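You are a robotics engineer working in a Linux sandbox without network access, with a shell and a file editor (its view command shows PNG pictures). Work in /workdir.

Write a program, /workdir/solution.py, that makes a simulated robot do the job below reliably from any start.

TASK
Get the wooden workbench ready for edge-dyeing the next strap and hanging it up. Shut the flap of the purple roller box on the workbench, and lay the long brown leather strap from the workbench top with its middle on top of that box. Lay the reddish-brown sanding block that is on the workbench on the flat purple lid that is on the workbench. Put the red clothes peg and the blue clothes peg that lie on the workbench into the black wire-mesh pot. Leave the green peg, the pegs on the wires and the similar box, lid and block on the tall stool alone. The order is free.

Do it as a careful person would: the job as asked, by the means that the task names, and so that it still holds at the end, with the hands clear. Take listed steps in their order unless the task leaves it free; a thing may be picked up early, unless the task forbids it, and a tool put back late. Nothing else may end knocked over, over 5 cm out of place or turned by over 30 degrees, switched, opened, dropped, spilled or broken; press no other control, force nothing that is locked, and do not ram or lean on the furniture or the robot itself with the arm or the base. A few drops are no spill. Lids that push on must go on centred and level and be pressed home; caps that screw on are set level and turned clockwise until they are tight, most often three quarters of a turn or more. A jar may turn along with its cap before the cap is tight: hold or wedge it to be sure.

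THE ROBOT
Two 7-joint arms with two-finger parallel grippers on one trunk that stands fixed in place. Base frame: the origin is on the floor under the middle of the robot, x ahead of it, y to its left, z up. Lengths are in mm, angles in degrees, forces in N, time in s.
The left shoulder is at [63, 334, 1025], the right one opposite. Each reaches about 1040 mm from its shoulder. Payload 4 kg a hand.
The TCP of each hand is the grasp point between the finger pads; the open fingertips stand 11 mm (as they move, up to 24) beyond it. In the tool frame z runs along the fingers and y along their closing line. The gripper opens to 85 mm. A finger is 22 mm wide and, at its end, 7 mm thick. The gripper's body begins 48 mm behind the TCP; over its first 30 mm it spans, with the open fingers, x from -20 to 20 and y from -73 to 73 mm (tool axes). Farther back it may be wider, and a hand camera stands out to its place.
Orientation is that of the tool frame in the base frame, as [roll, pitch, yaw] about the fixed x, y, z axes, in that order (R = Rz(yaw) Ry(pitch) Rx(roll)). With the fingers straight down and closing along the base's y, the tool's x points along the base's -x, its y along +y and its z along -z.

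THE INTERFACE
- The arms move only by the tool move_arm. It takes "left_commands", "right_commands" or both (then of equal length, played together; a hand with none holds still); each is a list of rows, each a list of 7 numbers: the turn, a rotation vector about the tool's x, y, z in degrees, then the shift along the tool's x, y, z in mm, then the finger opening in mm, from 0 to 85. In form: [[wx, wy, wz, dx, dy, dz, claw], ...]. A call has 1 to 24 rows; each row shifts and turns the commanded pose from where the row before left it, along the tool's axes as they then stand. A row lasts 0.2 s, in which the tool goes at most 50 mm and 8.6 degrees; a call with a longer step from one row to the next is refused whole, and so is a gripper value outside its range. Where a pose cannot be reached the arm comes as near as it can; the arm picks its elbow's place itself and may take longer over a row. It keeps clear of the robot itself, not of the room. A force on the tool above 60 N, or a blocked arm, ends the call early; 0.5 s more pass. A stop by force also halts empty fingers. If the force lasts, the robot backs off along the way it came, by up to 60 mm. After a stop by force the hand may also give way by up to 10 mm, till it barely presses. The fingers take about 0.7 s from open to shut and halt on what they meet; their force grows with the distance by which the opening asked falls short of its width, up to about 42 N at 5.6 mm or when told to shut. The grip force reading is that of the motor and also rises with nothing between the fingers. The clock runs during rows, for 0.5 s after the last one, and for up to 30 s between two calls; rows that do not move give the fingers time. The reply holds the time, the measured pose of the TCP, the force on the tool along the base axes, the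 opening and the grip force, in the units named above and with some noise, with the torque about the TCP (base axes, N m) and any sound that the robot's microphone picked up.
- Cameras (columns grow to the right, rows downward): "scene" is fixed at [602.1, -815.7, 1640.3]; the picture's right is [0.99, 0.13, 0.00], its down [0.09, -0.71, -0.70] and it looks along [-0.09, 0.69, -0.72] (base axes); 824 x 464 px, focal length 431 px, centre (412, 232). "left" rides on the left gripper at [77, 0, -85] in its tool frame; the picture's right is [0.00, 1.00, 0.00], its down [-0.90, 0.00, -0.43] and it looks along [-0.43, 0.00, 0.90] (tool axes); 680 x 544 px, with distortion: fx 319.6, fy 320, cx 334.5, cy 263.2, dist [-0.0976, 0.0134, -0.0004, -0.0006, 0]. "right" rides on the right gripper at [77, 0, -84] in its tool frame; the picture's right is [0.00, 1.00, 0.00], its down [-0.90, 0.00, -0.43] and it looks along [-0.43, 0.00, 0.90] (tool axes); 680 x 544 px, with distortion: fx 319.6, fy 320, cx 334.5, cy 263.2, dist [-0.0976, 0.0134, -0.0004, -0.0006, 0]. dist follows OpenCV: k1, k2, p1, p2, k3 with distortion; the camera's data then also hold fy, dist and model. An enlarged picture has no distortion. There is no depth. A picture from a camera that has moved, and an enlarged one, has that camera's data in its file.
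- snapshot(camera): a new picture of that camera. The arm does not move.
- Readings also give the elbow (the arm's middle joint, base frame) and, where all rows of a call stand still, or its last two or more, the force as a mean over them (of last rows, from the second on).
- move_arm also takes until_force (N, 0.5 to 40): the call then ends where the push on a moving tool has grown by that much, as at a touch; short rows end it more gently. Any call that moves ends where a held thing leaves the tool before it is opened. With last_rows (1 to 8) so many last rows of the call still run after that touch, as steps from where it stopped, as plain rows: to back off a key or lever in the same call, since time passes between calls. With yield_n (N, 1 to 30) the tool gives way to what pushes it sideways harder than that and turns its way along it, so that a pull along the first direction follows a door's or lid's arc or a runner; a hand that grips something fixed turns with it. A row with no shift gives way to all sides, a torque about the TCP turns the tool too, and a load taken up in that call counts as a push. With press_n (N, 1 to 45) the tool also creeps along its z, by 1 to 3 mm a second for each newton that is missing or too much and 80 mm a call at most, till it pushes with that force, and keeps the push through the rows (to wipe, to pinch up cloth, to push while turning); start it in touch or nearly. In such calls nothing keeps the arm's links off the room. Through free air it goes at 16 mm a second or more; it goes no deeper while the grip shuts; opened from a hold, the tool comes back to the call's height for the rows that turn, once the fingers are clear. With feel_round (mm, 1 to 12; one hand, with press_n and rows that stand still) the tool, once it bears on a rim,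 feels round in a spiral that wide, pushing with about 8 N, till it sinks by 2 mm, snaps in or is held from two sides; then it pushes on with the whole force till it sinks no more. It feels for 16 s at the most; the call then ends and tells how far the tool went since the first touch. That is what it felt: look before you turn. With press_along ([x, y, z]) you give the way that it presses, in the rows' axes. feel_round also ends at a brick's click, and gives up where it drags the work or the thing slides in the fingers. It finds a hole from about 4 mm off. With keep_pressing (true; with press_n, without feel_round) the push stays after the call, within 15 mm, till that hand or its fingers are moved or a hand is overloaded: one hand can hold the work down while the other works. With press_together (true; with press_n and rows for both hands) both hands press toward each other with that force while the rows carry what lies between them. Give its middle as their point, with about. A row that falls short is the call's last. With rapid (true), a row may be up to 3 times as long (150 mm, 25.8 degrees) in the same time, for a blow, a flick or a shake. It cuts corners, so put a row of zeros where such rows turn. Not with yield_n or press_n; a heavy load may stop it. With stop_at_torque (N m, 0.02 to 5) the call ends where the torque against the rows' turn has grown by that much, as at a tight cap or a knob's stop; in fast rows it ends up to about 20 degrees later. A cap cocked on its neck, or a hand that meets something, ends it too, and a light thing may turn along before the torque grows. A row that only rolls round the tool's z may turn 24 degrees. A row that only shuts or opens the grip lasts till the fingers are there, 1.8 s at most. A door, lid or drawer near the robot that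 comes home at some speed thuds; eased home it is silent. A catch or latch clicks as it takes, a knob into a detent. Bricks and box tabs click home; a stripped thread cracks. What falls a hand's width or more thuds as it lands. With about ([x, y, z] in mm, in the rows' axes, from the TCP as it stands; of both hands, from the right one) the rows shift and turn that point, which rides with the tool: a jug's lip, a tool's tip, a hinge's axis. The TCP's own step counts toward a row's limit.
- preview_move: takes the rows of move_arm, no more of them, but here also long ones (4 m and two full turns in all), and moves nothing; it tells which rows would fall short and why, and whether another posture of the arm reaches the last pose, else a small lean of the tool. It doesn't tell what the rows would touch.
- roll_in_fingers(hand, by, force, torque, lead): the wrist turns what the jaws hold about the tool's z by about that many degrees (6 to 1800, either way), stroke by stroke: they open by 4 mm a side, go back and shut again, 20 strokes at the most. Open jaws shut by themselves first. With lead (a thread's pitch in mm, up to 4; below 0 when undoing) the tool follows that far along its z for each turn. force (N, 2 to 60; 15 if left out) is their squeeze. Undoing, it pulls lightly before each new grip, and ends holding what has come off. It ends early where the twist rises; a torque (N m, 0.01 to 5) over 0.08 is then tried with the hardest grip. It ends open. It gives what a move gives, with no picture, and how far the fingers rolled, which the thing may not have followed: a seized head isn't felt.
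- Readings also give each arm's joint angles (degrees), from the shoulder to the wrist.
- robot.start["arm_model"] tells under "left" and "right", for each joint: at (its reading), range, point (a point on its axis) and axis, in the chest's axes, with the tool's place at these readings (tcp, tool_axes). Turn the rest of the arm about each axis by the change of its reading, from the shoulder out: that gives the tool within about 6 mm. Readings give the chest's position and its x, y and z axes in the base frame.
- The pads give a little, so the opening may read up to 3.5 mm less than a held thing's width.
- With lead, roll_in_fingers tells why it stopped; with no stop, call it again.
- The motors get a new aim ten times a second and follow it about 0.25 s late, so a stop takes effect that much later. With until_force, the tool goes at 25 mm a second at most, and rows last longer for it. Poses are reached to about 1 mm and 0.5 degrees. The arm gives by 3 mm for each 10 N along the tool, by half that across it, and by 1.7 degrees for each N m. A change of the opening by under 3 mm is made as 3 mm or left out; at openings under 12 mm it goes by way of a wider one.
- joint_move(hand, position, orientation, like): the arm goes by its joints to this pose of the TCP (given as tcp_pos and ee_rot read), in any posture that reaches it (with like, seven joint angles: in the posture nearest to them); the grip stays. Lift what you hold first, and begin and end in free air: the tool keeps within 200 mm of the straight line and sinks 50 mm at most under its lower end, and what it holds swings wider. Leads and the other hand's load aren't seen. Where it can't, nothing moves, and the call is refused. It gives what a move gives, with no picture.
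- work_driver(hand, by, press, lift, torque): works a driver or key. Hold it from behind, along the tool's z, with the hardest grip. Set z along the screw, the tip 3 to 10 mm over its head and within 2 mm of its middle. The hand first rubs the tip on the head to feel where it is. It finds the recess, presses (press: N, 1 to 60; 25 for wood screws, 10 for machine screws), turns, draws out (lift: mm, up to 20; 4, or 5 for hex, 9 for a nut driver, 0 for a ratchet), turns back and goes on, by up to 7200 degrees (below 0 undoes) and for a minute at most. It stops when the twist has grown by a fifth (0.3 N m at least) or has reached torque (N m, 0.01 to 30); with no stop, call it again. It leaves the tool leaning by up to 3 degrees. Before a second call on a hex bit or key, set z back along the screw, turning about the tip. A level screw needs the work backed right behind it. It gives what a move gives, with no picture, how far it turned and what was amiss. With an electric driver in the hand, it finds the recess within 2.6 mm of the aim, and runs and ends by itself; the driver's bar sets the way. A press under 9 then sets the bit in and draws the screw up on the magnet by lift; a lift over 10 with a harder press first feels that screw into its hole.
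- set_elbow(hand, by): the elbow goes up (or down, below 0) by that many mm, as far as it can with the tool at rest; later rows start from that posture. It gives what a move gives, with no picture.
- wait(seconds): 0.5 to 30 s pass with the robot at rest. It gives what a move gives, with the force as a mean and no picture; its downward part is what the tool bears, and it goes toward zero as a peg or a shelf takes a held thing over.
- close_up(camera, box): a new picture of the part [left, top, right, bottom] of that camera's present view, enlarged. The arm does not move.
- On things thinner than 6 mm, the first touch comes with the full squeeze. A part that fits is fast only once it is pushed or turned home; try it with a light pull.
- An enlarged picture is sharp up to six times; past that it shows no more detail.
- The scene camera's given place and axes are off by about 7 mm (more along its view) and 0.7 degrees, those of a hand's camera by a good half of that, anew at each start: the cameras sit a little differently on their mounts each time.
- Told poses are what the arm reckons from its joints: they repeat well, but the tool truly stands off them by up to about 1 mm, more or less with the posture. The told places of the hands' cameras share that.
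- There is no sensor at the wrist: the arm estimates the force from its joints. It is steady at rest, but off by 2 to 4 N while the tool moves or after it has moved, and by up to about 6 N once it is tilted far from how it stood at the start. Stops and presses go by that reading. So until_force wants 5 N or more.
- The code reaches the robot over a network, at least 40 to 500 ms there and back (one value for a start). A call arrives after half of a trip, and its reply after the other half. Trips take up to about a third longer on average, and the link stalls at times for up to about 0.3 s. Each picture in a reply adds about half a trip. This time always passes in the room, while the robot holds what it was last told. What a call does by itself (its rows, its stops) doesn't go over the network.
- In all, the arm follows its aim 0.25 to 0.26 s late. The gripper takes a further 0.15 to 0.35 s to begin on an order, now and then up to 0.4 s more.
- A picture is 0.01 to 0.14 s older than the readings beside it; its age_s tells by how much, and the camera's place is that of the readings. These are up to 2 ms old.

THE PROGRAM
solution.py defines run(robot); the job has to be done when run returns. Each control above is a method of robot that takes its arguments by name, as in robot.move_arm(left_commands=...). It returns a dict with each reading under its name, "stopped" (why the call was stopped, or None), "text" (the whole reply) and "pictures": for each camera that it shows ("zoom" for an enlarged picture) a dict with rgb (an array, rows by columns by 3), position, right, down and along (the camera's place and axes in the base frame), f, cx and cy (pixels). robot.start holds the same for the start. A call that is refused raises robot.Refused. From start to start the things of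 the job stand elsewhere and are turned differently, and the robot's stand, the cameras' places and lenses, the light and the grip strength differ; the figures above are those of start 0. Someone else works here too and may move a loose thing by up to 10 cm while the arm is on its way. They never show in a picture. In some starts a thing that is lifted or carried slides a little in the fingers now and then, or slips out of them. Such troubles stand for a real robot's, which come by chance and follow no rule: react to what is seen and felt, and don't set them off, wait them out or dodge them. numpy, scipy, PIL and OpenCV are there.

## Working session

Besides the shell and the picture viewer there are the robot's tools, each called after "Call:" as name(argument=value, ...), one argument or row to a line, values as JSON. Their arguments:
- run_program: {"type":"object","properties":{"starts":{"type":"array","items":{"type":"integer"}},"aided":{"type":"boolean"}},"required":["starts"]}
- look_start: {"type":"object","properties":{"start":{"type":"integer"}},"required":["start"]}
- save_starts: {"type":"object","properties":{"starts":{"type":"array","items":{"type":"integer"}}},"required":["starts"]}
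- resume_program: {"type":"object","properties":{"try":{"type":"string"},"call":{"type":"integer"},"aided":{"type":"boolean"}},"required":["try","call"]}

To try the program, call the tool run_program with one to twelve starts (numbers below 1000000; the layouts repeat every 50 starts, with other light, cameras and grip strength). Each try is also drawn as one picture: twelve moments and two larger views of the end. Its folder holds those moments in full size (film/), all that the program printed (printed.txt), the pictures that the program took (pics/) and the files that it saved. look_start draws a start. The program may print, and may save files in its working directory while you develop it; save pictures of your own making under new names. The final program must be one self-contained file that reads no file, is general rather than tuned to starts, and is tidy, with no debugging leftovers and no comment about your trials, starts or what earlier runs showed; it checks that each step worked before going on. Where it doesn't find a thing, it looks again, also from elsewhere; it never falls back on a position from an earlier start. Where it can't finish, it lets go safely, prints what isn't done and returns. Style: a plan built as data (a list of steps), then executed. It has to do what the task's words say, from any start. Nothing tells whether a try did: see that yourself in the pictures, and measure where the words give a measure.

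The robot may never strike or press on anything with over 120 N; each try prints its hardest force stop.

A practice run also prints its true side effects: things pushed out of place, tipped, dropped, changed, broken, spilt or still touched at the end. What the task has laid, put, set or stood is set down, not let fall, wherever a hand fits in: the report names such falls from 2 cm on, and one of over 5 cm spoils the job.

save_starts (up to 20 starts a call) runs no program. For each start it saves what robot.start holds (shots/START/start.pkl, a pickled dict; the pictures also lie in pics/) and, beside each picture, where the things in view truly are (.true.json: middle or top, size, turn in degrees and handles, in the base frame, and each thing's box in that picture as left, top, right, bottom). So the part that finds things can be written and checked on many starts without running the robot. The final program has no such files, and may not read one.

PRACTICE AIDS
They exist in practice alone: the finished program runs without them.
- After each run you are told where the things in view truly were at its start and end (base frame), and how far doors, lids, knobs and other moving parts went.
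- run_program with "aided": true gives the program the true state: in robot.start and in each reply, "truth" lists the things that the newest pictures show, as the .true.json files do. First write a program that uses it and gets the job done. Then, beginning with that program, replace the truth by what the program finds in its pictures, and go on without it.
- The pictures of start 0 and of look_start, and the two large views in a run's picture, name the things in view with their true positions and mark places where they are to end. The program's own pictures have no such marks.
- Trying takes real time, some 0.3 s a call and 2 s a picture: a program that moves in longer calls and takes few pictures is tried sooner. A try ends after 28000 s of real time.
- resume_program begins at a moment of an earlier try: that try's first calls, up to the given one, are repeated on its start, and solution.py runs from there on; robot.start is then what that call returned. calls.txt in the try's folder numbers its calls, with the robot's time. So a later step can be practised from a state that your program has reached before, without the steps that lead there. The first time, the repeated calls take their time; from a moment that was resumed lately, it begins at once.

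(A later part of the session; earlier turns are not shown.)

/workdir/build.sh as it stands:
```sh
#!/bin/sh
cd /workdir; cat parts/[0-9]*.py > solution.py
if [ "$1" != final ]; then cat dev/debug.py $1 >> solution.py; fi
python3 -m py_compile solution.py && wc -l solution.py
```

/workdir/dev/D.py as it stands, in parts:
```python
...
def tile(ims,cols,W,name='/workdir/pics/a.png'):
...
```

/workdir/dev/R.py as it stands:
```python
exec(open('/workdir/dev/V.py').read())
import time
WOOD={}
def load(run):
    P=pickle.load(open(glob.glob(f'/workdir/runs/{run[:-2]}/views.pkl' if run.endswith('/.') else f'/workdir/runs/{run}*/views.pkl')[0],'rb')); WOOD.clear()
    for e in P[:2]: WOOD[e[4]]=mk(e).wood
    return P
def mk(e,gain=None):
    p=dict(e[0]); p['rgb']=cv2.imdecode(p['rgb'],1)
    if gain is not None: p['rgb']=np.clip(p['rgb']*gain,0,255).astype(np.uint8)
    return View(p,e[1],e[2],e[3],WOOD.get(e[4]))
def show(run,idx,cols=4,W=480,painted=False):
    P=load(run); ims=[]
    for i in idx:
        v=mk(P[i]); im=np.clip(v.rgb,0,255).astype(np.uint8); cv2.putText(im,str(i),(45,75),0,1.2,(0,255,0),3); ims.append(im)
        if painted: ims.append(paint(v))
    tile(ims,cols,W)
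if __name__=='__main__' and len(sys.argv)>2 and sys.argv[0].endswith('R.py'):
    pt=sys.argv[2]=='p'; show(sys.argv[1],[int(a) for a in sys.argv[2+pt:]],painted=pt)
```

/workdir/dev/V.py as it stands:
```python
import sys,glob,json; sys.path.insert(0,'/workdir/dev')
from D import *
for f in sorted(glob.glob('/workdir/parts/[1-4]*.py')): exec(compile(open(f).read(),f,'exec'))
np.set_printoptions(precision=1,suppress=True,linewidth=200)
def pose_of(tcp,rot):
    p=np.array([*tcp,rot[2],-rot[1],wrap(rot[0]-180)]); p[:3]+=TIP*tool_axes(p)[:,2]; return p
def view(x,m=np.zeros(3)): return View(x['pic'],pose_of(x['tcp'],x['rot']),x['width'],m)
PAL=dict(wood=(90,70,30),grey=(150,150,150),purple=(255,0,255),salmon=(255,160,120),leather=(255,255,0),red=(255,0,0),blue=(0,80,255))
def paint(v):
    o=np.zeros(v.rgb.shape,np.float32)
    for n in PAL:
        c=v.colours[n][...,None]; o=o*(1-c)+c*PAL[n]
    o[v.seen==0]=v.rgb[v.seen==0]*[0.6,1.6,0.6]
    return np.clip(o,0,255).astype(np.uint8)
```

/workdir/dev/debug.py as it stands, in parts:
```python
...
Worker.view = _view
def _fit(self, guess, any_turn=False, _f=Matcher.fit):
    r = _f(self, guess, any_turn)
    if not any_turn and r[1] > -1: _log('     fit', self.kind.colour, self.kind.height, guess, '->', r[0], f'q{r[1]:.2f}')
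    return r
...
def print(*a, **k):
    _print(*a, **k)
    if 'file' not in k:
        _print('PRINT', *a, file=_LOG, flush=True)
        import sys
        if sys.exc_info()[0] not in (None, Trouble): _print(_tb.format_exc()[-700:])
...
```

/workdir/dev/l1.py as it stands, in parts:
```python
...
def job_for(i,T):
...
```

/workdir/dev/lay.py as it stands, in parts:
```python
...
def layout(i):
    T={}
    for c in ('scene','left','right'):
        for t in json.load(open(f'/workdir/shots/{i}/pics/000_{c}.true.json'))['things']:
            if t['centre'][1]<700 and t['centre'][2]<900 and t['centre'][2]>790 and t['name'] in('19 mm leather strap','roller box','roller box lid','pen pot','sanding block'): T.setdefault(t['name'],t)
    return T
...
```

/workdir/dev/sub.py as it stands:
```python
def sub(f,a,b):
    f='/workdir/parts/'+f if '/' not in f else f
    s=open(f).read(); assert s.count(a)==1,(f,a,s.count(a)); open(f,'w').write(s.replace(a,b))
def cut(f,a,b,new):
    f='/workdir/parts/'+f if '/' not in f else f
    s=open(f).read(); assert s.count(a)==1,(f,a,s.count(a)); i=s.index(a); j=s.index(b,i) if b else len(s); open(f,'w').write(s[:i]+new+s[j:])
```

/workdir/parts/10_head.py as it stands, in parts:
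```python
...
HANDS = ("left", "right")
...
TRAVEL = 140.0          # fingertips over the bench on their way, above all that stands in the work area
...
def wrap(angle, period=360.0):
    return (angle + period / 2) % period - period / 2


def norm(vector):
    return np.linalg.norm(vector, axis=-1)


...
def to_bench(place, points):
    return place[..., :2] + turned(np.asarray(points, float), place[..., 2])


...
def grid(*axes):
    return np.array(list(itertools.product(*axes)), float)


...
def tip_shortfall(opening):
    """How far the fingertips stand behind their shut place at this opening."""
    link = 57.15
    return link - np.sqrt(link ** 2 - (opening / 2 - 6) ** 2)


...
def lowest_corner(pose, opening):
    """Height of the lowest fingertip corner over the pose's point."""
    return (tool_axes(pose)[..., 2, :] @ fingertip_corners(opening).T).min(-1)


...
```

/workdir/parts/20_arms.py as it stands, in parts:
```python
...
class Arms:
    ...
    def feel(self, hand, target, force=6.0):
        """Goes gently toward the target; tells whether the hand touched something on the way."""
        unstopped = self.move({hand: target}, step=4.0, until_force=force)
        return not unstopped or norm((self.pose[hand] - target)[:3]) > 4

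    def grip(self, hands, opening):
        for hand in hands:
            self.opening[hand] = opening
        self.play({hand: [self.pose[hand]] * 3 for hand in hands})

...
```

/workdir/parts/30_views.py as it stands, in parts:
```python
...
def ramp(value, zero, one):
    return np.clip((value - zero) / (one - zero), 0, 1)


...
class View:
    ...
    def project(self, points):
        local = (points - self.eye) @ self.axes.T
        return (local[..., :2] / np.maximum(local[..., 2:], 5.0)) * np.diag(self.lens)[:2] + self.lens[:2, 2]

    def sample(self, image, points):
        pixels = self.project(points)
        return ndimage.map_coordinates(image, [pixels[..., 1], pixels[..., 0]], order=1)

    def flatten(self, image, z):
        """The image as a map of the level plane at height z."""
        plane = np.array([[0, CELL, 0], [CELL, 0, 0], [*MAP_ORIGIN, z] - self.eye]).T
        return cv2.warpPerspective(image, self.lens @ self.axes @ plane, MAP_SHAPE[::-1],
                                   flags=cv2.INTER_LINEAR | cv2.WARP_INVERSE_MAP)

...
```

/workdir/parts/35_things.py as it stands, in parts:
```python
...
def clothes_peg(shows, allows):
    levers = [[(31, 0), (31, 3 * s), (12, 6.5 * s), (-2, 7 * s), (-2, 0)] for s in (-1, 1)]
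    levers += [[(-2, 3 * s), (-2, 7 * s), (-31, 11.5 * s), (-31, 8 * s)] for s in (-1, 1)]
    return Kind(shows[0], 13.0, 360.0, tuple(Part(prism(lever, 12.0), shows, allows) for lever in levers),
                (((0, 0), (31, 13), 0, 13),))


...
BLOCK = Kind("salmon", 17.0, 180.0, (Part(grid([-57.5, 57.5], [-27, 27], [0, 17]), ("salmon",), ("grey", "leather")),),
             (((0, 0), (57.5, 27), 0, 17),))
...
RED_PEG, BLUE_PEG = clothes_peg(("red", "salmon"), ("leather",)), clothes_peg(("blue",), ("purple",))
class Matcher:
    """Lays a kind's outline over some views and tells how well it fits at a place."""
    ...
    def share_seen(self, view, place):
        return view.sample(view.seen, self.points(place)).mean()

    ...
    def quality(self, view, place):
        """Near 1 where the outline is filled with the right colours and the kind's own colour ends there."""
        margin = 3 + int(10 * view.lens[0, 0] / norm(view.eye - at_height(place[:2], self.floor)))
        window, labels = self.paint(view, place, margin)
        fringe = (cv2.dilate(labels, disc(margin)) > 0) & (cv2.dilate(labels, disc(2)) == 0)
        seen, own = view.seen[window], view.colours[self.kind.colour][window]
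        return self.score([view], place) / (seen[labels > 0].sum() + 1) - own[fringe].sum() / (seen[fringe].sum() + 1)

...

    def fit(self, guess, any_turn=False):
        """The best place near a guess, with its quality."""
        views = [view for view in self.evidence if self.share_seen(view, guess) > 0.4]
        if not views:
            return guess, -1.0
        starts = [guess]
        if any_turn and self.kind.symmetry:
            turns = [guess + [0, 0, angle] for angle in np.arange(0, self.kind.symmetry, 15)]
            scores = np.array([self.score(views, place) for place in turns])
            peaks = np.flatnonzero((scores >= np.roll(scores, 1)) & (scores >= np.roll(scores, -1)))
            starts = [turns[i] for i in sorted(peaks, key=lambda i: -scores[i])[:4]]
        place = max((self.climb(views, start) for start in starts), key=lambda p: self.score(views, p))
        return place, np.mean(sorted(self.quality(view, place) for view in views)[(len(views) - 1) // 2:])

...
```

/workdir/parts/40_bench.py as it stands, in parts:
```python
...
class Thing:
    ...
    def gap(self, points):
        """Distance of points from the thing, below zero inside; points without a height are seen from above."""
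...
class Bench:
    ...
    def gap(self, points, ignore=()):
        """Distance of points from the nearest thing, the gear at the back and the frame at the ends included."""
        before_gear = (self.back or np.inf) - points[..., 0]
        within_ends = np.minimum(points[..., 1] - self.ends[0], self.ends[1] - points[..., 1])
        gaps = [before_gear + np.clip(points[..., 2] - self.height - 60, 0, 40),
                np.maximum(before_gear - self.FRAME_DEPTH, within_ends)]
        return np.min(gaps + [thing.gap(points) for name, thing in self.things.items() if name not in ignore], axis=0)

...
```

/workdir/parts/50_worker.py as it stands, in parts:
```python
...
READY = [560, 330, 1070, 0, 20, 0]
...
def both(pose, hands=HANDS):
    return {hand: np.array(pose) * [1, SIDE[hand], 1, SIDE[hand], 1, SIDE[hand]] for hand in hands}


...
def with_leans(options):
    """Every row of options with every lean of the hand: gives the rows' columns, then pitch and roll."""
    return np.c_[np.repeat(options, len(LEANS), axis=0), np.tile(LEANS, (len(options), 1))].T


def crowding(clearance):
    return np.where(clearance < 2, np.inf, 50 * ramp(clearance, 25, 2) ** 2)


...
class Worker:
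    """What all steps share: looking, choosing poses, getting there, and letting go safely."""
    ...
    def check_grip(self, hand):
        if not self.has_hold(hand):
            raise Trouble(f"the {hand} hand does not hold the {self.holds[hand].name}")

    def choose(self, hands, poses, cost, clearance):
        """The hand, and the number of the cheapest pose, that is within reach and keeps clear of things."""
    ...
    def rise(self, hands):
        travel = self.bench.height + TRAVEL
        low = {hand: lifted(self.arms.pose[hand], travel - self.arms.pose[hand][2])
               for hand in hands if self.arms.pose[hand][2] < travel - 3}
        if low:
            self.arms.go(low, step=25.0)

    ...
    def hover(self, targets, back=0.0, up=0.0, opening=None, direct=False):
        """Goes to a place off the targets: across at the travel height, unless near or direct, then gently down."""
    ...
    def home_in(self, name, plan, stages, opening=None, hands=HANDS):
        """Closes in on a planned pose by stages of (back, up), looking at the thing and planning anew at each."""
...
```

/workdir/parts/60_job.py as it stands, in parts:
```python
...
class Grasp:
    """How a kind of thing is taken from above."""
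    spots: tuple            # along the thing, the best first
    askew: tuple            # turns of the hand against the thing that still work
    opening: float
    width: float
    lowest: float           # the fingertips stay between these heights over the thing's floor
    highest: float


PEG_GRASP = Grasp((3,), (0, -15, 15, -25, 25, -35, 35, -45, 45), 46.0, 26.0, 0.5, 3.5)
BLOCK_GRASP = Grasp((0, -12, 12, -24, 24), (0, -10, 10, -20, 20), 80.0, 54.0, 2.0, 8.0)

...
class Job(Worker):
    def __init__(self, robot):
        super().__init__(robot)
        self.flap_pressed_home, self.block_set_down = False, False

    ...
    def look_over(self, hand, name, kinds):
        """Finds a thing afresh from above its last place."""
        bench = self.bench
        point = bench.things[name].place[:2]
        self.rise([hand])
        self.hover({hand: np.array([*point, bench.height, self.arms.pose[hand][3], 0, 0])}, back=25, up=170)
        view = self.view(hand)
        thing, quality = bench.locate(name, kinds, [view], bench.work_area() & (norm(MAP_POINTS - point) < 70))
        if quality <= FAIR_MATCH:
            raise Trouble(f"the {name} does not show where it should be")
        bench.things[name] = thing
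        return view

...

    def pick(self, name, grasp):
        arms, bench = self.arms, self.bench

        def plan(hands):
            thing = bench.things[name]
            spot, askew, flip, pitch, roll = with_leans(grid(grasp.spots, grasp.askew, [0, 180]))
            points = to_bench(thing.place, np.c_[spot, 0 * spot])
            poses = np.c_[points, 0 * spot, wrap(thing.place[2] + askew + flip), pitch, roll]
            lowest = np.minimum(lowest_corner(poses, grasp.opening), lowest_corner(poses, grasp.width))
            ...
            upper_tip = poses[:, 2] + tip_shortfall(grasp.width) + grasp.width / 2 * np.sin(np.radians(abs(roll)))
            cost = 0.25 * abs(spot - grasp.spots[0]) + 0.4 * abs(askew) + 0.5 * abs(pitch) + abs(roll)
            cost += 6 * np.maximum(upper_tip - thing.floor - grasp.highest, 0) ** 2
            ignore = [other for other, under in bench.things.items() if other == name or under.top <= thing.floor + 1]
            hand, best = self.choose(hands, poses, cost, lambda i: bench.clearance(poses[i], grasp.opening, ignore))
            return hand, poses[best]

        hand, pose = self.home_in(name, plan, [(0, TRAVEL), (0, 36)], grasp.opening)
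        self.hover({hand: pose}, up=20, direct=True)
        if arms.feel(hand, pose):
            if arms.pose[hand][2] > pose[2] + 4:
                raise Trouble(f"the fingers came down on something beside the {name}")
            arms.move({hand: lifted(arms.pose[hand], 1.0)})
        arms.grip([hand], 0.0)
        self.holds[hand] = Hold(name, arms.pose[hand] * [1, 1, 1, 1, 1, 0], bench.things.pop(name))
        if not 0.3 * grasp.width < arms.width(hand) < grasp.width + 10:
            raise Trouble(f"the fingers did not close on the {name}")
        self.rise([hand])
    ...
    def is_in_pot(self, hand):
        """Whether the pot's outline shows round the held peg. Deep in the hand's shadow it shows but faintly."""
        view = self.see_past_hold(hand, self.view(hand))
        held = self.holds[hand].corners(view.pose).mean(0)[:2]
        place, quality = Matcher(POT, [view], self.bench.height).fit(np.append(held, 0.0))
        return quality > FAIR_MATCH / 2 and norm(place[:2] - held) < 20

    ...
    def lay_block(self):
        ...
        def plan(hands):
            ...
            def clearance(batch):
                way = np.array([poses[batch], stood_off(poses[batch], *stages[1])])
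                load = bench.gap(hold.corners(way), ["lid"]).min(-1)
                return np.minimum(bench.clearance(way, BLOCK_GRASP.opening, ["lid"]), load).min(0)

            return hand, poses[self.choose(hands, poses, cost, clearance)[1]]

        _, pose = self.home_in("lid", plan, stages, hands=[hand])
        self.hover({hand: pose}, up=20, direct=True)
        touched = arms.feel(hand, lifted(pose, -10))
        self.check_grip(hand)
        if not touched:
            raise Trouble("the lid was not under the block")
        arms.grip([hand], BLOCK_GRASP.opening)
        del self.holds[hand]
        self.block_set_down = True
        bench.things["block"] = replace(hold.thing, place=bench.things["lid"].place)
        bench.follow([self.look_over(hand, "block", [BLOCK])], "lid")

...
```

View /workdir/pics/a.png

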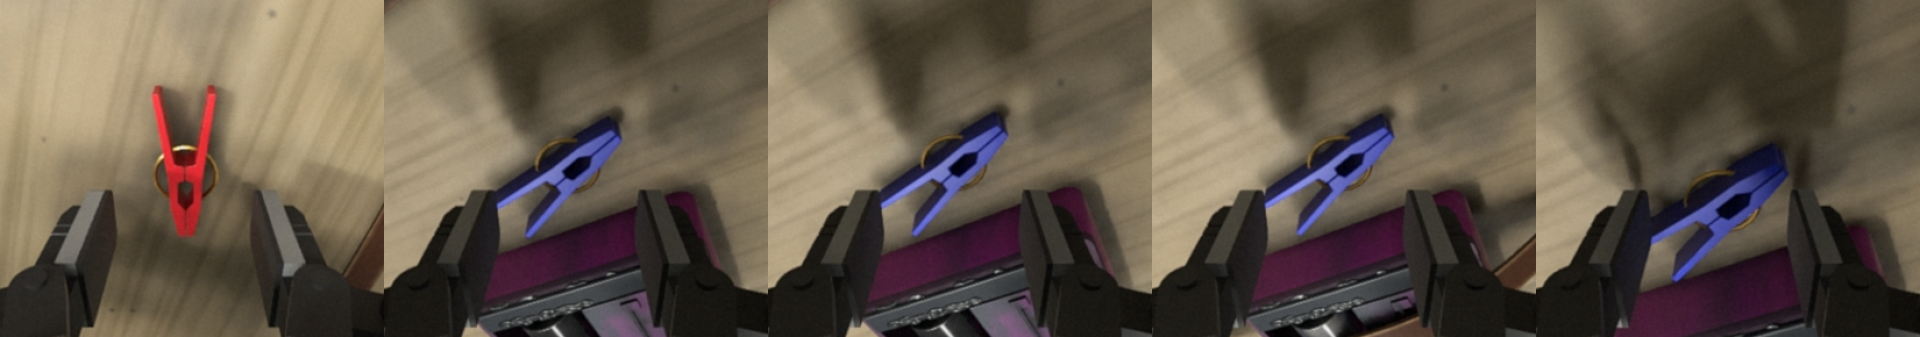

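```bash
cd /workdir; cat > /tmp/p.py <<'E'
exec(open('/workdir/dev/sub.py').read())
sub('35_things.py','''                (((0, 0), (31, 13), 0, 13),))''','''                (((3, 0), (0, 0), 13, 13), ((-17, 0), (14, 10.5), 0, 13), ((17, 0), (14, 5), 0, 13)))''')
sub('35_things.py','''    def fit(self, guess, any_turn=False):
        """The best place near a guess, with its quality."""
        views = [view for view in self.evidence if self.share_seen(view, guess) > 0.4]''','''    def fit(self, guess, any_turn=False, least_seen=0.4):
        """The best place near a guess, with its quality."""
        views = [view for view in self.evidence if self.share_seen(view, guess) > least_seen]''')
sub('dev/debug.py','''def _fit(self, guess, any_turn=False, _f=Matcher.fit):
    r = _f(self, guess, any_turn)''','''def _fit(self, guess, any_turn=False, least_seen=0.4, _f=Matcher.fit):
    r = _f(self, guess, any_turn, least_seen)''')
sub('60_job.py','.fit(np.append(held, 0.0))','.fit(np.append(held, 0.0), least_seen=0.15)')
sub('60_job.py','    opening: float\n    width: float\n','    openings: tuple         # the widest first\n    width: float\n')
sub('60_job.py','(0, -15, 15, -25, 25, -35, 35, -45, 45), 46.0,','(0, -15, 15, -25, 25, -35, 35), (53.0, 46.0, 39.0),')
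sub('60_job.py','(0, -10, 10, -20, 20), 80.0,','(0, -10, 10, -20, 20), (80.0, 73.0, 66.0),')
sub('60_job.py','self.flap_pressed_home, self.block_set_down = False, False','self.flap_pressed_home, self.block_set_down, self.failed_grasps = False, False, []')
cut('60_job.py','    def pick(self, name, grasp):','        self.hover({hand: pose}, up=20, direct=True)\n        if arms.feel(hand, pose):','''    def plan_grasp(self, name, grasp, hands):
        """Chooses the hand and its pose, and sets its opening for the moves to come."""
        bench, thing = self.bench, self.bench.things[name]
        spot, askew, flip, opening, pitch, roll = with_leans(grid(grasp.spots, grasp.askew, [0, 180], grasp.openings))
        points = to_bench(thing.place, np.c_[spot, 0 * spot])
        poses = np.c_[points, 0 * spot, wrap(thing.place[2] + askew + flip), pitch, roll]
        lowest = np.minimum(lowest_corner(poses, grasp.openings[0]), lowest_corner(poses, grasp.width))
        poses[:, 2] = thing.floor + grasp.lowest - lowest
        slant = np.sin(np.radians(abs(roll)))
        upper_tip = poses[:, 2] + tip_shortfall(grasp.width) + grasp.width / 2 * slant
        pads = grid([-11, 0, 11], [-0.5, 0.5]) * np.c_[np.ones(len(spot)), opening][:, None]
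        margin = thing.gap(to_bench(poses[:, None, [0, 1, 3]], pads)).min(-1) - thing.kind.height * slant
        cost = 0.25 * abs(spot - grasp.spots[0]) + 0.4 * abs(askew) + 0.5 * abs(pitch) + abs(roll)
        cost += 6 * np.maximum(upper_tip - thing.floor - grasp.highest, 0) ** 2 + crowding(3 * margin - 4)
        for failed in self.failed_grasps:
            cost += 30 * ((norm(points - failed[:2]) < 10) & (abs(wrap(poses[:, 3] - failed[3], 180)) < 7))
        ignore = [other for other, under in bench.things.items() if other == name or under.top <= thing.floor + 1]

        def clearance(batch):
            return np.select([opening[batch] == width for width in grasp.openings],
                             [bench.clearance(poses[batch], width, ignore) for width in grasp.openings])

        hand, best = self.choose(hands, poses, cost, clearance)
        self.arms.opening[hand] = opening[best]
        return hand, poses[best]

    def pick(self, name, grasp):
        arms, bench = self.arms, self.bench
        hand, pose = self.home_in(name, partial(self.plan_grasp, name, grasp), [(0, TRAVEL), (0, 36)])
        self.failed_grasps.append(pose)
''')
sub('60_job.py','''        self.rise([hand])
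        self.check_grip(hand)
        return hand
''','''        self.failed_grasps.pop()
        self.rise([hand])
        self.check_grip(hand)
        return hand
''')
sub('60_job.py','bench.clearance(way, BLOCK_GRASP.opening, ["lid"])','bench.clearance(way, BLOCK_GRASP.openings[0], ["lid"])')
sub('60_job.py','arms.grip([hand], BLOCK_GRASP.opening)','arms.grip([hand], BLOCK_GRASP.openings[0])')
E
python3 /tmp/p.py; ./build.sh; cat dev/l1.py | head -40; cat truth.py | head -30
```

```text
1587 solution.py
import sys; sys.path.insert(0,'/workdir/dev')
from lay import *
import pickle,time
src=''.join(open(f).read() for f in sorted(glob.glob('/workdir/parts/[0-9]*.py'))); exec(src)
np.set_printoptions(precision=0,suppress=True,linewidth=200)
def job_for(i,T):
    class R: start=pickle.load(open(f'/workdir/shots/{i}/start.pkl','rb'))
    J=Job(R); sx,sy=T['19 mm leather strap']['centre'][:2]; B=Bench.__new__(Bench); B.height=800.
    top=(MAP_POINTS[...,0]>sx-315)&(MAP_POINTS[...,0]<sx+330)&(MAP_POINTS[...,1]>sy-660)&(MAP_POINTS[...,1]<sy+800)
    B.inset=CELL*(ndimage.distance_transform_edt(top)-ndimage.distance_transform_edt(~top)); B.front=sx-315; B.ends=(sy-655,sy+700); B.back=sx+55
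    pl=lambda n:np.array([*T[n]['centre'][:2],T[n]['yaw']])
    B.things={'box':Thing(SHUT_BOX,pl('roller box'),800.),'pot':Thing(POT,pl('pen pot'),800.),'lid':Thing(LID,pl('roller box lid'),800.),'block':Thing(BLOCK,pl('roller box lid'),820.)}
    o=np.arange(-438,439,2.); B.strap=Strap(np.c_[sx-10+19*(o/440)**2,sy+o],o,0.); J.bench=B
    return J
def report(i,J):
    B=J.bench; t0=time.time(); l=J.plan_lane({h:J.pinch_costs(h) for h in HANDS}); c,r=J.lane_costs(l.place[None])
    ends=to_bench(l.place,grid([0],[-440,440]))
    return f"{i} turn {l.place[2]:.0f} aside {to_thing(l.place,B.things['box'].place)[0]*-1:.0f} front {ends[:,0].min()-B.front:.0f} inset {map_value(B.inset,ends).min():.0f} pot {r[0]:.0f} lid {B.things['lid'].gap(to_bench(l.place,grid([0],np.arange(-440,441,10)))).min()-10:.0f} cost {c[0]:.0f} {[int(x) for x in l.offsets.values()]} {[int(x-800) for x in l.heights.values()]} {time.time()-t0:.1f}s"
if __name__=='__main__':
    for i in range(20): print(report(i,job_for(i,layout(i))))
import json,pickle,glob,numpy as np
def truth(i):
    th={}
    for c in ('scene','left','right'):
        for t in json.load(open(f'shots/{i}/pics/000_{c}.true.json'))['things']:
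            th[(t['name'],tuple(t['centre']))]=t
    return list(th.values())
def start(i): return pickle.load(open(f'shots/{i}/start.pkl','rb'))
def ids(): return sorted(int(p.split('/')[1]) for p in glob.glob('shots/*'))
if __name__=='__main__':
  for i in ids():
    T=truth(i); o=f'{i:2d}'
    for n,a in (('19 mm leather strap','strap'),('roller box','box'),('roller box lid','lid'),('sanding block','blk'),('pen pot','pot')):
        for t in T:
            if t['name']==n: o+=f" {a} {t['centre'][0]:.0f},{t['centre'][1]:.0f}"+(f" y{t['yaw']:.0f}" if 'yaw' in t and a!='pot' else '')
    o+=' other '+str({t['name'] for t in T}-{'19 mm leather strap','roller box','roller box lid','sanding block','pen pot','clothes peg','peg jaw','dye roller','roller box flap'})
    print(o)
```

```bash
cd /workdir; cat dev/lay.py; cat > dev/g1.py <<'E'
exec(open('/workdir/dev/l1.py').read().split("if __name__")[0])
def full(i):
    T=layout(i); J=job_for(i,T); B=J.bench; sx,sy=T['19 mm leather strap']['centre'][:2]
    B.things['block']=Thing(BLOCK,np.array([*T['sanding block']['centre'][:2],T['sanding block']['yaw']]),800.)
    B.things['red peg']=Thing(RED_PEG,np.array([sx-96,sy-384,289.]),800.); B.things['blue peg']=Thing(BLUE_PEG,np.array([sx-96,sy-264,289.]),800.)
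    for h,p in both(READY).items(): J.arms.pose[h]=p.astype(float)
    return J
LAST={}
_ch=Worker.choose
def ch(self,hands,poses,cost,cl):
    h,b=_ch(self,hands,poses,cost,cl); LAST.update(cost=cost[b],clear=cl(np.array([b]))[0]); return h,b
Worker.choose=ch
if __name__=='__main__':
  for i in list(range(20))+list(range(70,80)):
    try: J=full(i)
    except KeyError as e: print(i,'no',e); continue
    o=f'{i:2d}'; t0=time.time()
    for n,g in (('red peg',PEG_GRASP),('blue peg',PEG_GRASP),('block',BLOCK_GRASP)):
        try:
            h,p=J.plan_grasp(n,g,HANDS); o+=f" | {h[0]} ask {wrap(p[3]-J.bench.things[n].place[2],180):.0f} {p[4:]} o{J.arms.opening[h]:.0f} c{LAST['cost']:.0f} cl{LAST['clear']:.0f}"
        except Trouble as e: o+=f' | {n} {e}'
        del J.bench.things[n]
    print(o,f'{time.time()-t0:.1f}s')
E
python3 dev/g1.py
```

```text
import json,glob,numpy as np
def layout(i):
    T={}
    for c in ('scene','left','right'):
        for t in json.load(open(f'/workdir/shots/{i}/pics/000_{c}.true.json'))['things']:
            if t['centre'][1]<700 and t['centre'][2]<900 and t['centre'][2]>790 and t['name'] in('19 mm leather strap','roller box','roller box lid','pen pot','sanding block'): T.setdefault(t['name'],t)
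    return T
if __name__=='__main__':
  for i in range(20):
    T=layout(i); s=np.array(T['19 mm leather strap']['centre'][:2]); o=s-[315,0]
    print(i,s,*[f"{n[-4:]} {(np.array(T[n]['centre'][:2])-o).astype(int)} {T[n]['yaw']:.0f}" for n in('roller box','pen pot','roller box lid') if n in T])
 0 | r ask 0 [0. 0.] o53 c0 cl46 | r ask 0 [0. 0.] o53 c0 cl66 | l ask 0 [0. 0.] o80 c0 cl52 0.6s
 1 | r ask 0 [0. 0.] o46 c0 cl65 | r ask 0 [0. 0.] o46 c0 cl65 | l ask 0 [0. 0.] o80 c0 cl77 0.6s
 2 | r ask 0 [0. 0.] o46 c0 cl34 | r ask 0 [ 0. -3.] o53 c3 cl17 | l ask 0 [0. 0.] o80 c0 cl32 0.6s
 3 | r ask 0 [0. 0.] o53 c0 cl65 | r ask 0 [0. 0.] o53 c0 cl71 | l ask 0 [0. 0.] o80 c0 cl58 0.6s
 4 | r ask 0 [0. 0.] o46 c0 cl65 | r ask 0 [0. 0.] o46 c0 cl90 | l ask 0 [0. 0.] o80 c0 cl40 0.6s
 5 | r ask 0 [0. 0.] o53 c0 cl65 | r ask 0 [0. 0.] o53 c0 cl53 | l ask 0 [0. 0.] o80 c0 cl83 0.6s
 6 | r ask 0 [0. 0.] o46 c0 cl65 | r ask 0 [0. 0.] o46 c0 cl90 | l ask 0 [0. 0.] o80 c0 cl82 0.6s
 7 | r ask 0 [0. 0.] o46 c0 cl64 | r ask 0 [0. 0.] o53 c0 cl89 | l ask 0 [0. 0.] o80 c0 cl37 0.5s
 8 | r ask 0 [0. 3.] o53 c3 cl65 | r ask 0 [0. 6.] o53 c7 cl61 | l ask 0 [3. 0.] o80 c2 cl121 0.5s
 9 | r ask 0 [0. 3.] o53 c3 cl45 | r ask 25 [0. 6.] o53 c21 cl4 | l ask -20 [24.  0.] o80 c27 cl48 0.6s
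10 | r ask 0 [0. 0.] o46 c0 cl45 | r ask 0 [0. 0.] o53 c0 cl28 | l ask 0 [0. 0.] o80 c0 cl206 0.6s
11 | r ask 0 [0. 3.] o53 c3 cl31 | r ask 0 [3. 3.] o53 c4 cl65 | l ask 0 [0. 0.] o80 c0 cl26 0.5s
12 | r ask 0 [0. 0.] o53 c0 cl65 | r ask 0 [0. 0.] o53 c0 cl47 | l ask 0 [0. 0.] o80 c0 cl82 0.6s
13 | r ask 0 [0. 0.] o46 c0 cl27 | r ask 0 [-3. -3.] o46 c5 cl4 | l ask 0 [0. 0.] o80 c0 cl91 0.7s
14 | r ask 0 [0. 3.] o53 c3 cl50 | r ask 0 [0. 6.] o53 c7 cl56 | l ask 0 [9. 0.] o80 c4 cl92 0.6s
15 | r ask 0 [0. 3.] o53 c3 cl65 | r ask 0 [0. 6.] o53 c7 cl27 | l ask 0 [0. 0.] o80 c0 cl85 0.6s
16 | r ask 0 [0. 0.] o53 c0 cl25 | r ask 0 [0. 0.] o53 c0 cl73 | l ask 0 [0. 0.] o80 c0 cl99 0.6s
17 | r ask 0 [0. 3.] o53 c3 cl25 | r ask 0 [0. 6.] o53 c7 cl25 | l ask 0 [0. 0.] o80 c0 cl139 0.6s
18 | r ask 0 [0. 0.] o53 c0 cl65 | r ask 0 [0. 0.] o53 c0 cl89 | l ask 0 [0. 0.] o80 c0 cl32 0.6s
19 | r ask 0 [0. 0.] o46 c0 cl65 | r ask 0 [0. 0.] o46 c0 cl90 | l ask 0 [0. 0.] o80 c0 cl61 0.6s
70 | r ask 25 [0. 3.] o53 c15 cl13 | r ask 0 [3. 3.] o53 c4 cl63 | l ask 0 [0. 0.] o80 c0 cl49 0.6s
71 | r ask 0 [0. 0.] o46 c0 cl60 | r ask 0 [0. 0.] o46 c0 cl20 | l ask 0 [0. 0.] o80 c0 cl32 0.6s
72 | r ask 25 [-9.  0.] o53 c15 cl17 | r ask 0 [0. 0.] o46 c0 cl64 | l ask 0 [0. 0.] o80 c0 cl129 0.8s
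73 | r ask 0 [0. 0.] o46 c0 cl65 | r ask 0 [-9. -3.] o46 c9 cl2 | l ask 0 [0. 0.] o80 c0 cl82 0.9s
74 | r ask 0 [0. 0.] o53 c0 cl28 | r ask 0 [0. 0.] o53 c0 cl40 | l ask 0 [0. 0.] o80 c0 cl75 0.6s
75 | r ask 15 [0. 3.] o53 c9 cl27 | r ask 0 [0. 6.] o53 c7 cl53 | l ask 0 [0. 0.] o73 c0 cl24 0.6s
76 | r ask 0 [-12.   0.] o53 c6 cl25 | r ask 0 [0. 0.] o53 c0 cl76 | l ask 0 [0. 0.] o80 c0 cl29 0.6s
77 | r ask 0 [0. 0.] o53 c0 cl65 | r ask 0 [0. 0.] o53 c0 cl71 | l ask 0 [0. 0.] o80 c0 cl75 0.6s
78 | r ask -15 [-6.  3.] o53 c12 cl18 | r ask -25 [-6. -6.] o53 c38 cl6 | l ask 0 [0. 0.] o80 c0 cl58 0.6s
79 | r ask 0 [-6.  0.] o53 c3 cl26 | r ask 0 [0. 0.] o53 c0 cl48 | l ask 0 [0. 0.] o80 c0 cl59 0.5s
```

```bash
cd /workdir; cat > /tmp/p.py <<'E'
exec(open('/workdir/dev/sub.py').read())
sub('60_job.py','''        lowest = np.minimum(lowest_corner(poses, grasp.openings[0]), lowest_corner(poses, grasp.width))
        poses[:, 2] = thing.floor + grasp.lowest - lowest
''','''        sizes = [opening == width for width in grasp.openings]
        lowest = np.select(sizes, [lowest_corner(poses, width) for width in grasp.openings])
        poses[:, 2] = thing.floor + grasp.lowest - np.minimum(lowest, lowest_corner(poses, grasp.width))
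''')
sub('60_job.py','''            return np.select([opening[batch] == width for width in grasp.openings],
                             [bench.clearance(poses[batch], width, ignore) for width in grasp.openings])
''','''            return np.select([size[batch] for size in sizes],
                             [bench.clearance(poses[batch], width, ignore) for width in grasp.openings])
''')
sub('60_job.py','(0, -15, 15, -25, 25, -35, 35), (53.0, 46.0, 39.0),','(0, -10, 10, -18, 18, -26, 26, -34, 34), (46.0, 52.0, 40.0),')
sub('60_job.py','    openings: tuple         # the widest first\n','    openings: tuple         # the best first\n')
sub('60_job.py','''        cost += 6 * np.maximum(upper_tip - thing.floor - grasp.highest, 0) ** 2 + crowding(3 * margin - 4)
''','''        cost += 6 * np.maximum(upper_tip - thing.floor - grasp.highest, 0) ** 2
        cost += 0.1 * abs(opening - grasp.openings[0]) + crowding(3 * margin - 4)
''')
sub('50_worker.py','50 * ramp(clearance, 25, 2) ** 2)','50 * ramp(clearance, 25, 2) ** 2 + 40 * ramp(clearance, 8, 2) ** 2)')
E
python3 /tmp/p.py; python3 dev/g1.py | grep -E "^( 9|13|70|72|73|75|78| 2)"; python3 dev/l1.py
```

```text
 2 | r ask 0 [0. 0.] o46 c0 cl34 | r ask 0 [ 0. -3.] o52 c4 cl17 | l ask 0 [0. 0.] o80 c0 cl32 0.9s
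 9 | r ask 0 [0. 3.] o46 c3 cl45 | r ask 26 [0. 6.] o52 c26 cl4 | l ask -20 [24.  0.] o80 c27 cl48 0.9s
13 | r ask 0 [0. 0.] o46 c0 cl27 | r ask 26 [-6.  0.] o52 c16 cl7 | l ask 0 [0. 0.] o80 c0 cl91 1.0s
70 | r ask 26 [0. 3.] o52 c19 cl14 | r ask 0 [3. 3.] o46 c5 cl63 | l ask 0 [0. 0.] o80 c0 cl49 0.8s
72 | r ask 26 [-9.  0.] o52 c18 cl18 | r ask 0 [0. 0.] o46 c0 cl64 | l ask 0 [0. 0.] o80 c0 cl129 1.0s
73 | r ask 0 [0. 0.] o46 c0 cl65 | r ask 34 [-6.  0.] o52 c36 cl5 | l ask 0 [0. 0.] o80 c0 cl82 1.2s
75 | r ask 10 [0. 3.] o46 c7 cl22 | r ask 0 [0. 6.] o52 c8 cl53 | l ask 0 [0. 0.] o80 c0 cl23 0.8s
78 | r ask -18 [-6.  3.] o52 c14 cl19 | r ask -26 [-6. -6.] o52 c43 cl7 | l ask 0 [0. 0.] o80 c0 cl58 0.9s
0 turn -6 aside 16 front 88 inset 74 pot 30 lid -24 cost 19 [380, -380] [31, 16] 0.5s
1 turn 2 aside 20 front 147 inset 148 pot 25 lid 18 cost 2 [380, -380] [16, 16] 0.4s
2 turn -3 aside 16 front 91 inset -56 pot 24 lid -52 cost 30 [380, -380] [46, 16] 0.5s
3 turn 6 aside 16 front 54 inset 54 pot 40 lid -57 cost 19 [380, -380] [46, 31] 0.4s
4 turn -3 aside 16 front 133 inset 134 pot 44 lid 33 cost 0 [380, -380] [16, 16] 0.4s
5 turn 8 aside 36 front 49 inset 50 pot 13 lid -29 cost 48 [380, -380] [16, 16] 0.1s
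6 turn 2 aside 16 front 53 inset 54 pot 19 lid 64 cost 2 [380, -380] [16, 16] 0.2s
7 turn 0 aside 16 front 90 inset 90 pot 39 lid 64 cost 0 [380, -380] [16, 16] 0.3s
8 turn 0 aside 16 front 252 inset 252 pot 58 lid 136 cost 0 [380, -380] [16, 16] 0.5s
9 turn -4 aside 8 front 42 inset 44 pot 9 lid -31 cost 42 [380, -380] [46, 16] 0.2s
10 turn 0 aside 16 front 215 inset 64 pot 99 lid 64 cost 0 [380, -380] [16, 16] 0.8s
11 turn 14 aside 20 front 48 inset 48 pot 54 lid 27 cost 4 [380, -380] [16, 46] 0.4s
12 turn 6 aside 16 front 60 inset 44 pot 28 lid -58 cost 19 [380, -380] [46, 16] 0.4s
13 turn -10 aside 20 front 53 inset -78 pot 31 lid 15 cost 20 [380, -380] [16, 16] 0.2s
14 turn -3 aside 8 front 51 inset 26 pot 26 lid 34 cost 3 [380, -380] [16, 16] 0.2s
15 turn 0 aside 16 front 87 inset 88 pot 100 lid 52 cost 0 [380, -380] [16, 16] 0.2s
16 turn -14 aside 16 front 73 inset 74 pot 54 lid -34 cost 19 [380, -380] [16, 16] 0.6s
17 turn 10 aside 28 front 33 inset -10 pot 13 lid -58 cost 51 [380, -380] [16, 16] 0.1s
18 turn -10 aside 12 front 30 inset 30 pot 20 lid 25 cost 19 [380, -380] [16, 16] 0.3s
19 turn 0 aside 16 front 242 inset 188 pot 153 lid 58 cost 0 [380, -380] [16, 16] 0.5s
```

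```bash
cd /workdir; ./build.sh; cat > /tmp/e.py <<'E'
exec(open('/workdir/dev/R.py').read())
ims=[]
for run in sys.argv[1:]:
    P=load(run); V=[mk(e) for e in P[-6:]]
    acc=sum(v.flatten(v.rgb*v.seen[...,None],832) for v in V[2:4]+V[:2])/np.maximum(sum(v.flatten(v.seen,832) for v in V[:4]),.5)[...,None]
    T={t['name']:t for e in P[-6:] for t in e[5] or []}
    b=np.array(T['roller box']['centre'])
    v=max(V,key=lambda v:v.sample(v.seen,b+grid([-50,0,50],[-50,0,50],[16])).mean()*1000-norm(v.eye-b))
    c=v.project(b+[0,0,16]).astype(int); im=cv2.copyMakeBorder(np.clip(v.rgb,0,255).astype(np.uint8),300,300,300,300,0)[c[1]+200:c[1]+400,c[0]+100:c[0]+500]
    ims.append(im)
    import subprocess; print(subprocess.getoutput(f"grep -h -E 'plan_lane|take_stock' runs/{run}*/log.txt | tail -3 | cut -c1-260"))
tile(ims,2,800)
E
python3 /tmp/e.py 026_start21 026_start27
```

```text
1589 solution.py
plan_lane Lane(entry=array([647.6,  76. ,  10.5]), place=array([642.5,  75.1,  10.5]), offsets={'left': np.float64(380.0), 'right': np.float64(-380.0)}, heights={'left': np.float64(846.0799133019373), 'right': np.float64(816.0799133019373)})
plan_lane Lane(entry=array([647.6,  76. ,  10.5]), place=array([642.5,  75.1,  10.5]), offsets={'left': np.float64(380.0), 'right': np.float64(-380.0)}, heights={'left': np.float64(846.0799133019373), 'right': np.float64(816.0799133019373)})
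take_stock missing [] potted {'blue peg', 'red peg'} on box True strap [644.6  83.8] [ 725.2 -348.5  563.3  494.1] [-440.  419.]
plan_lane Lane(entry=array([567.7,  30.5,   6. ]), place=array([556. ,  29.3,   6. ]), offsets={'left': np.float64(380.0), 'right': np.float64(-380.0)}, heights={'left': np.float64(831.0640760919781), 'right': np.float64(816.0640760919781)})
plan_lane Lane(entry=array([567.7,  30.5,   6. ]), place=array([556. ,  29.3,   6. ]), offsets={'left': np.float64(380.0), 'right': np.float64(-380.0)}, heights={'left': np.float64(831.0640760919781), 'right': np.float64(816.0640760919781)})
take_stock missing [] potted {'blue peg', 'red peg'} on box True strap [550.5  33. ] [ 601.7 -397.2  504.4  463.6] [-433.3  433.3]
```

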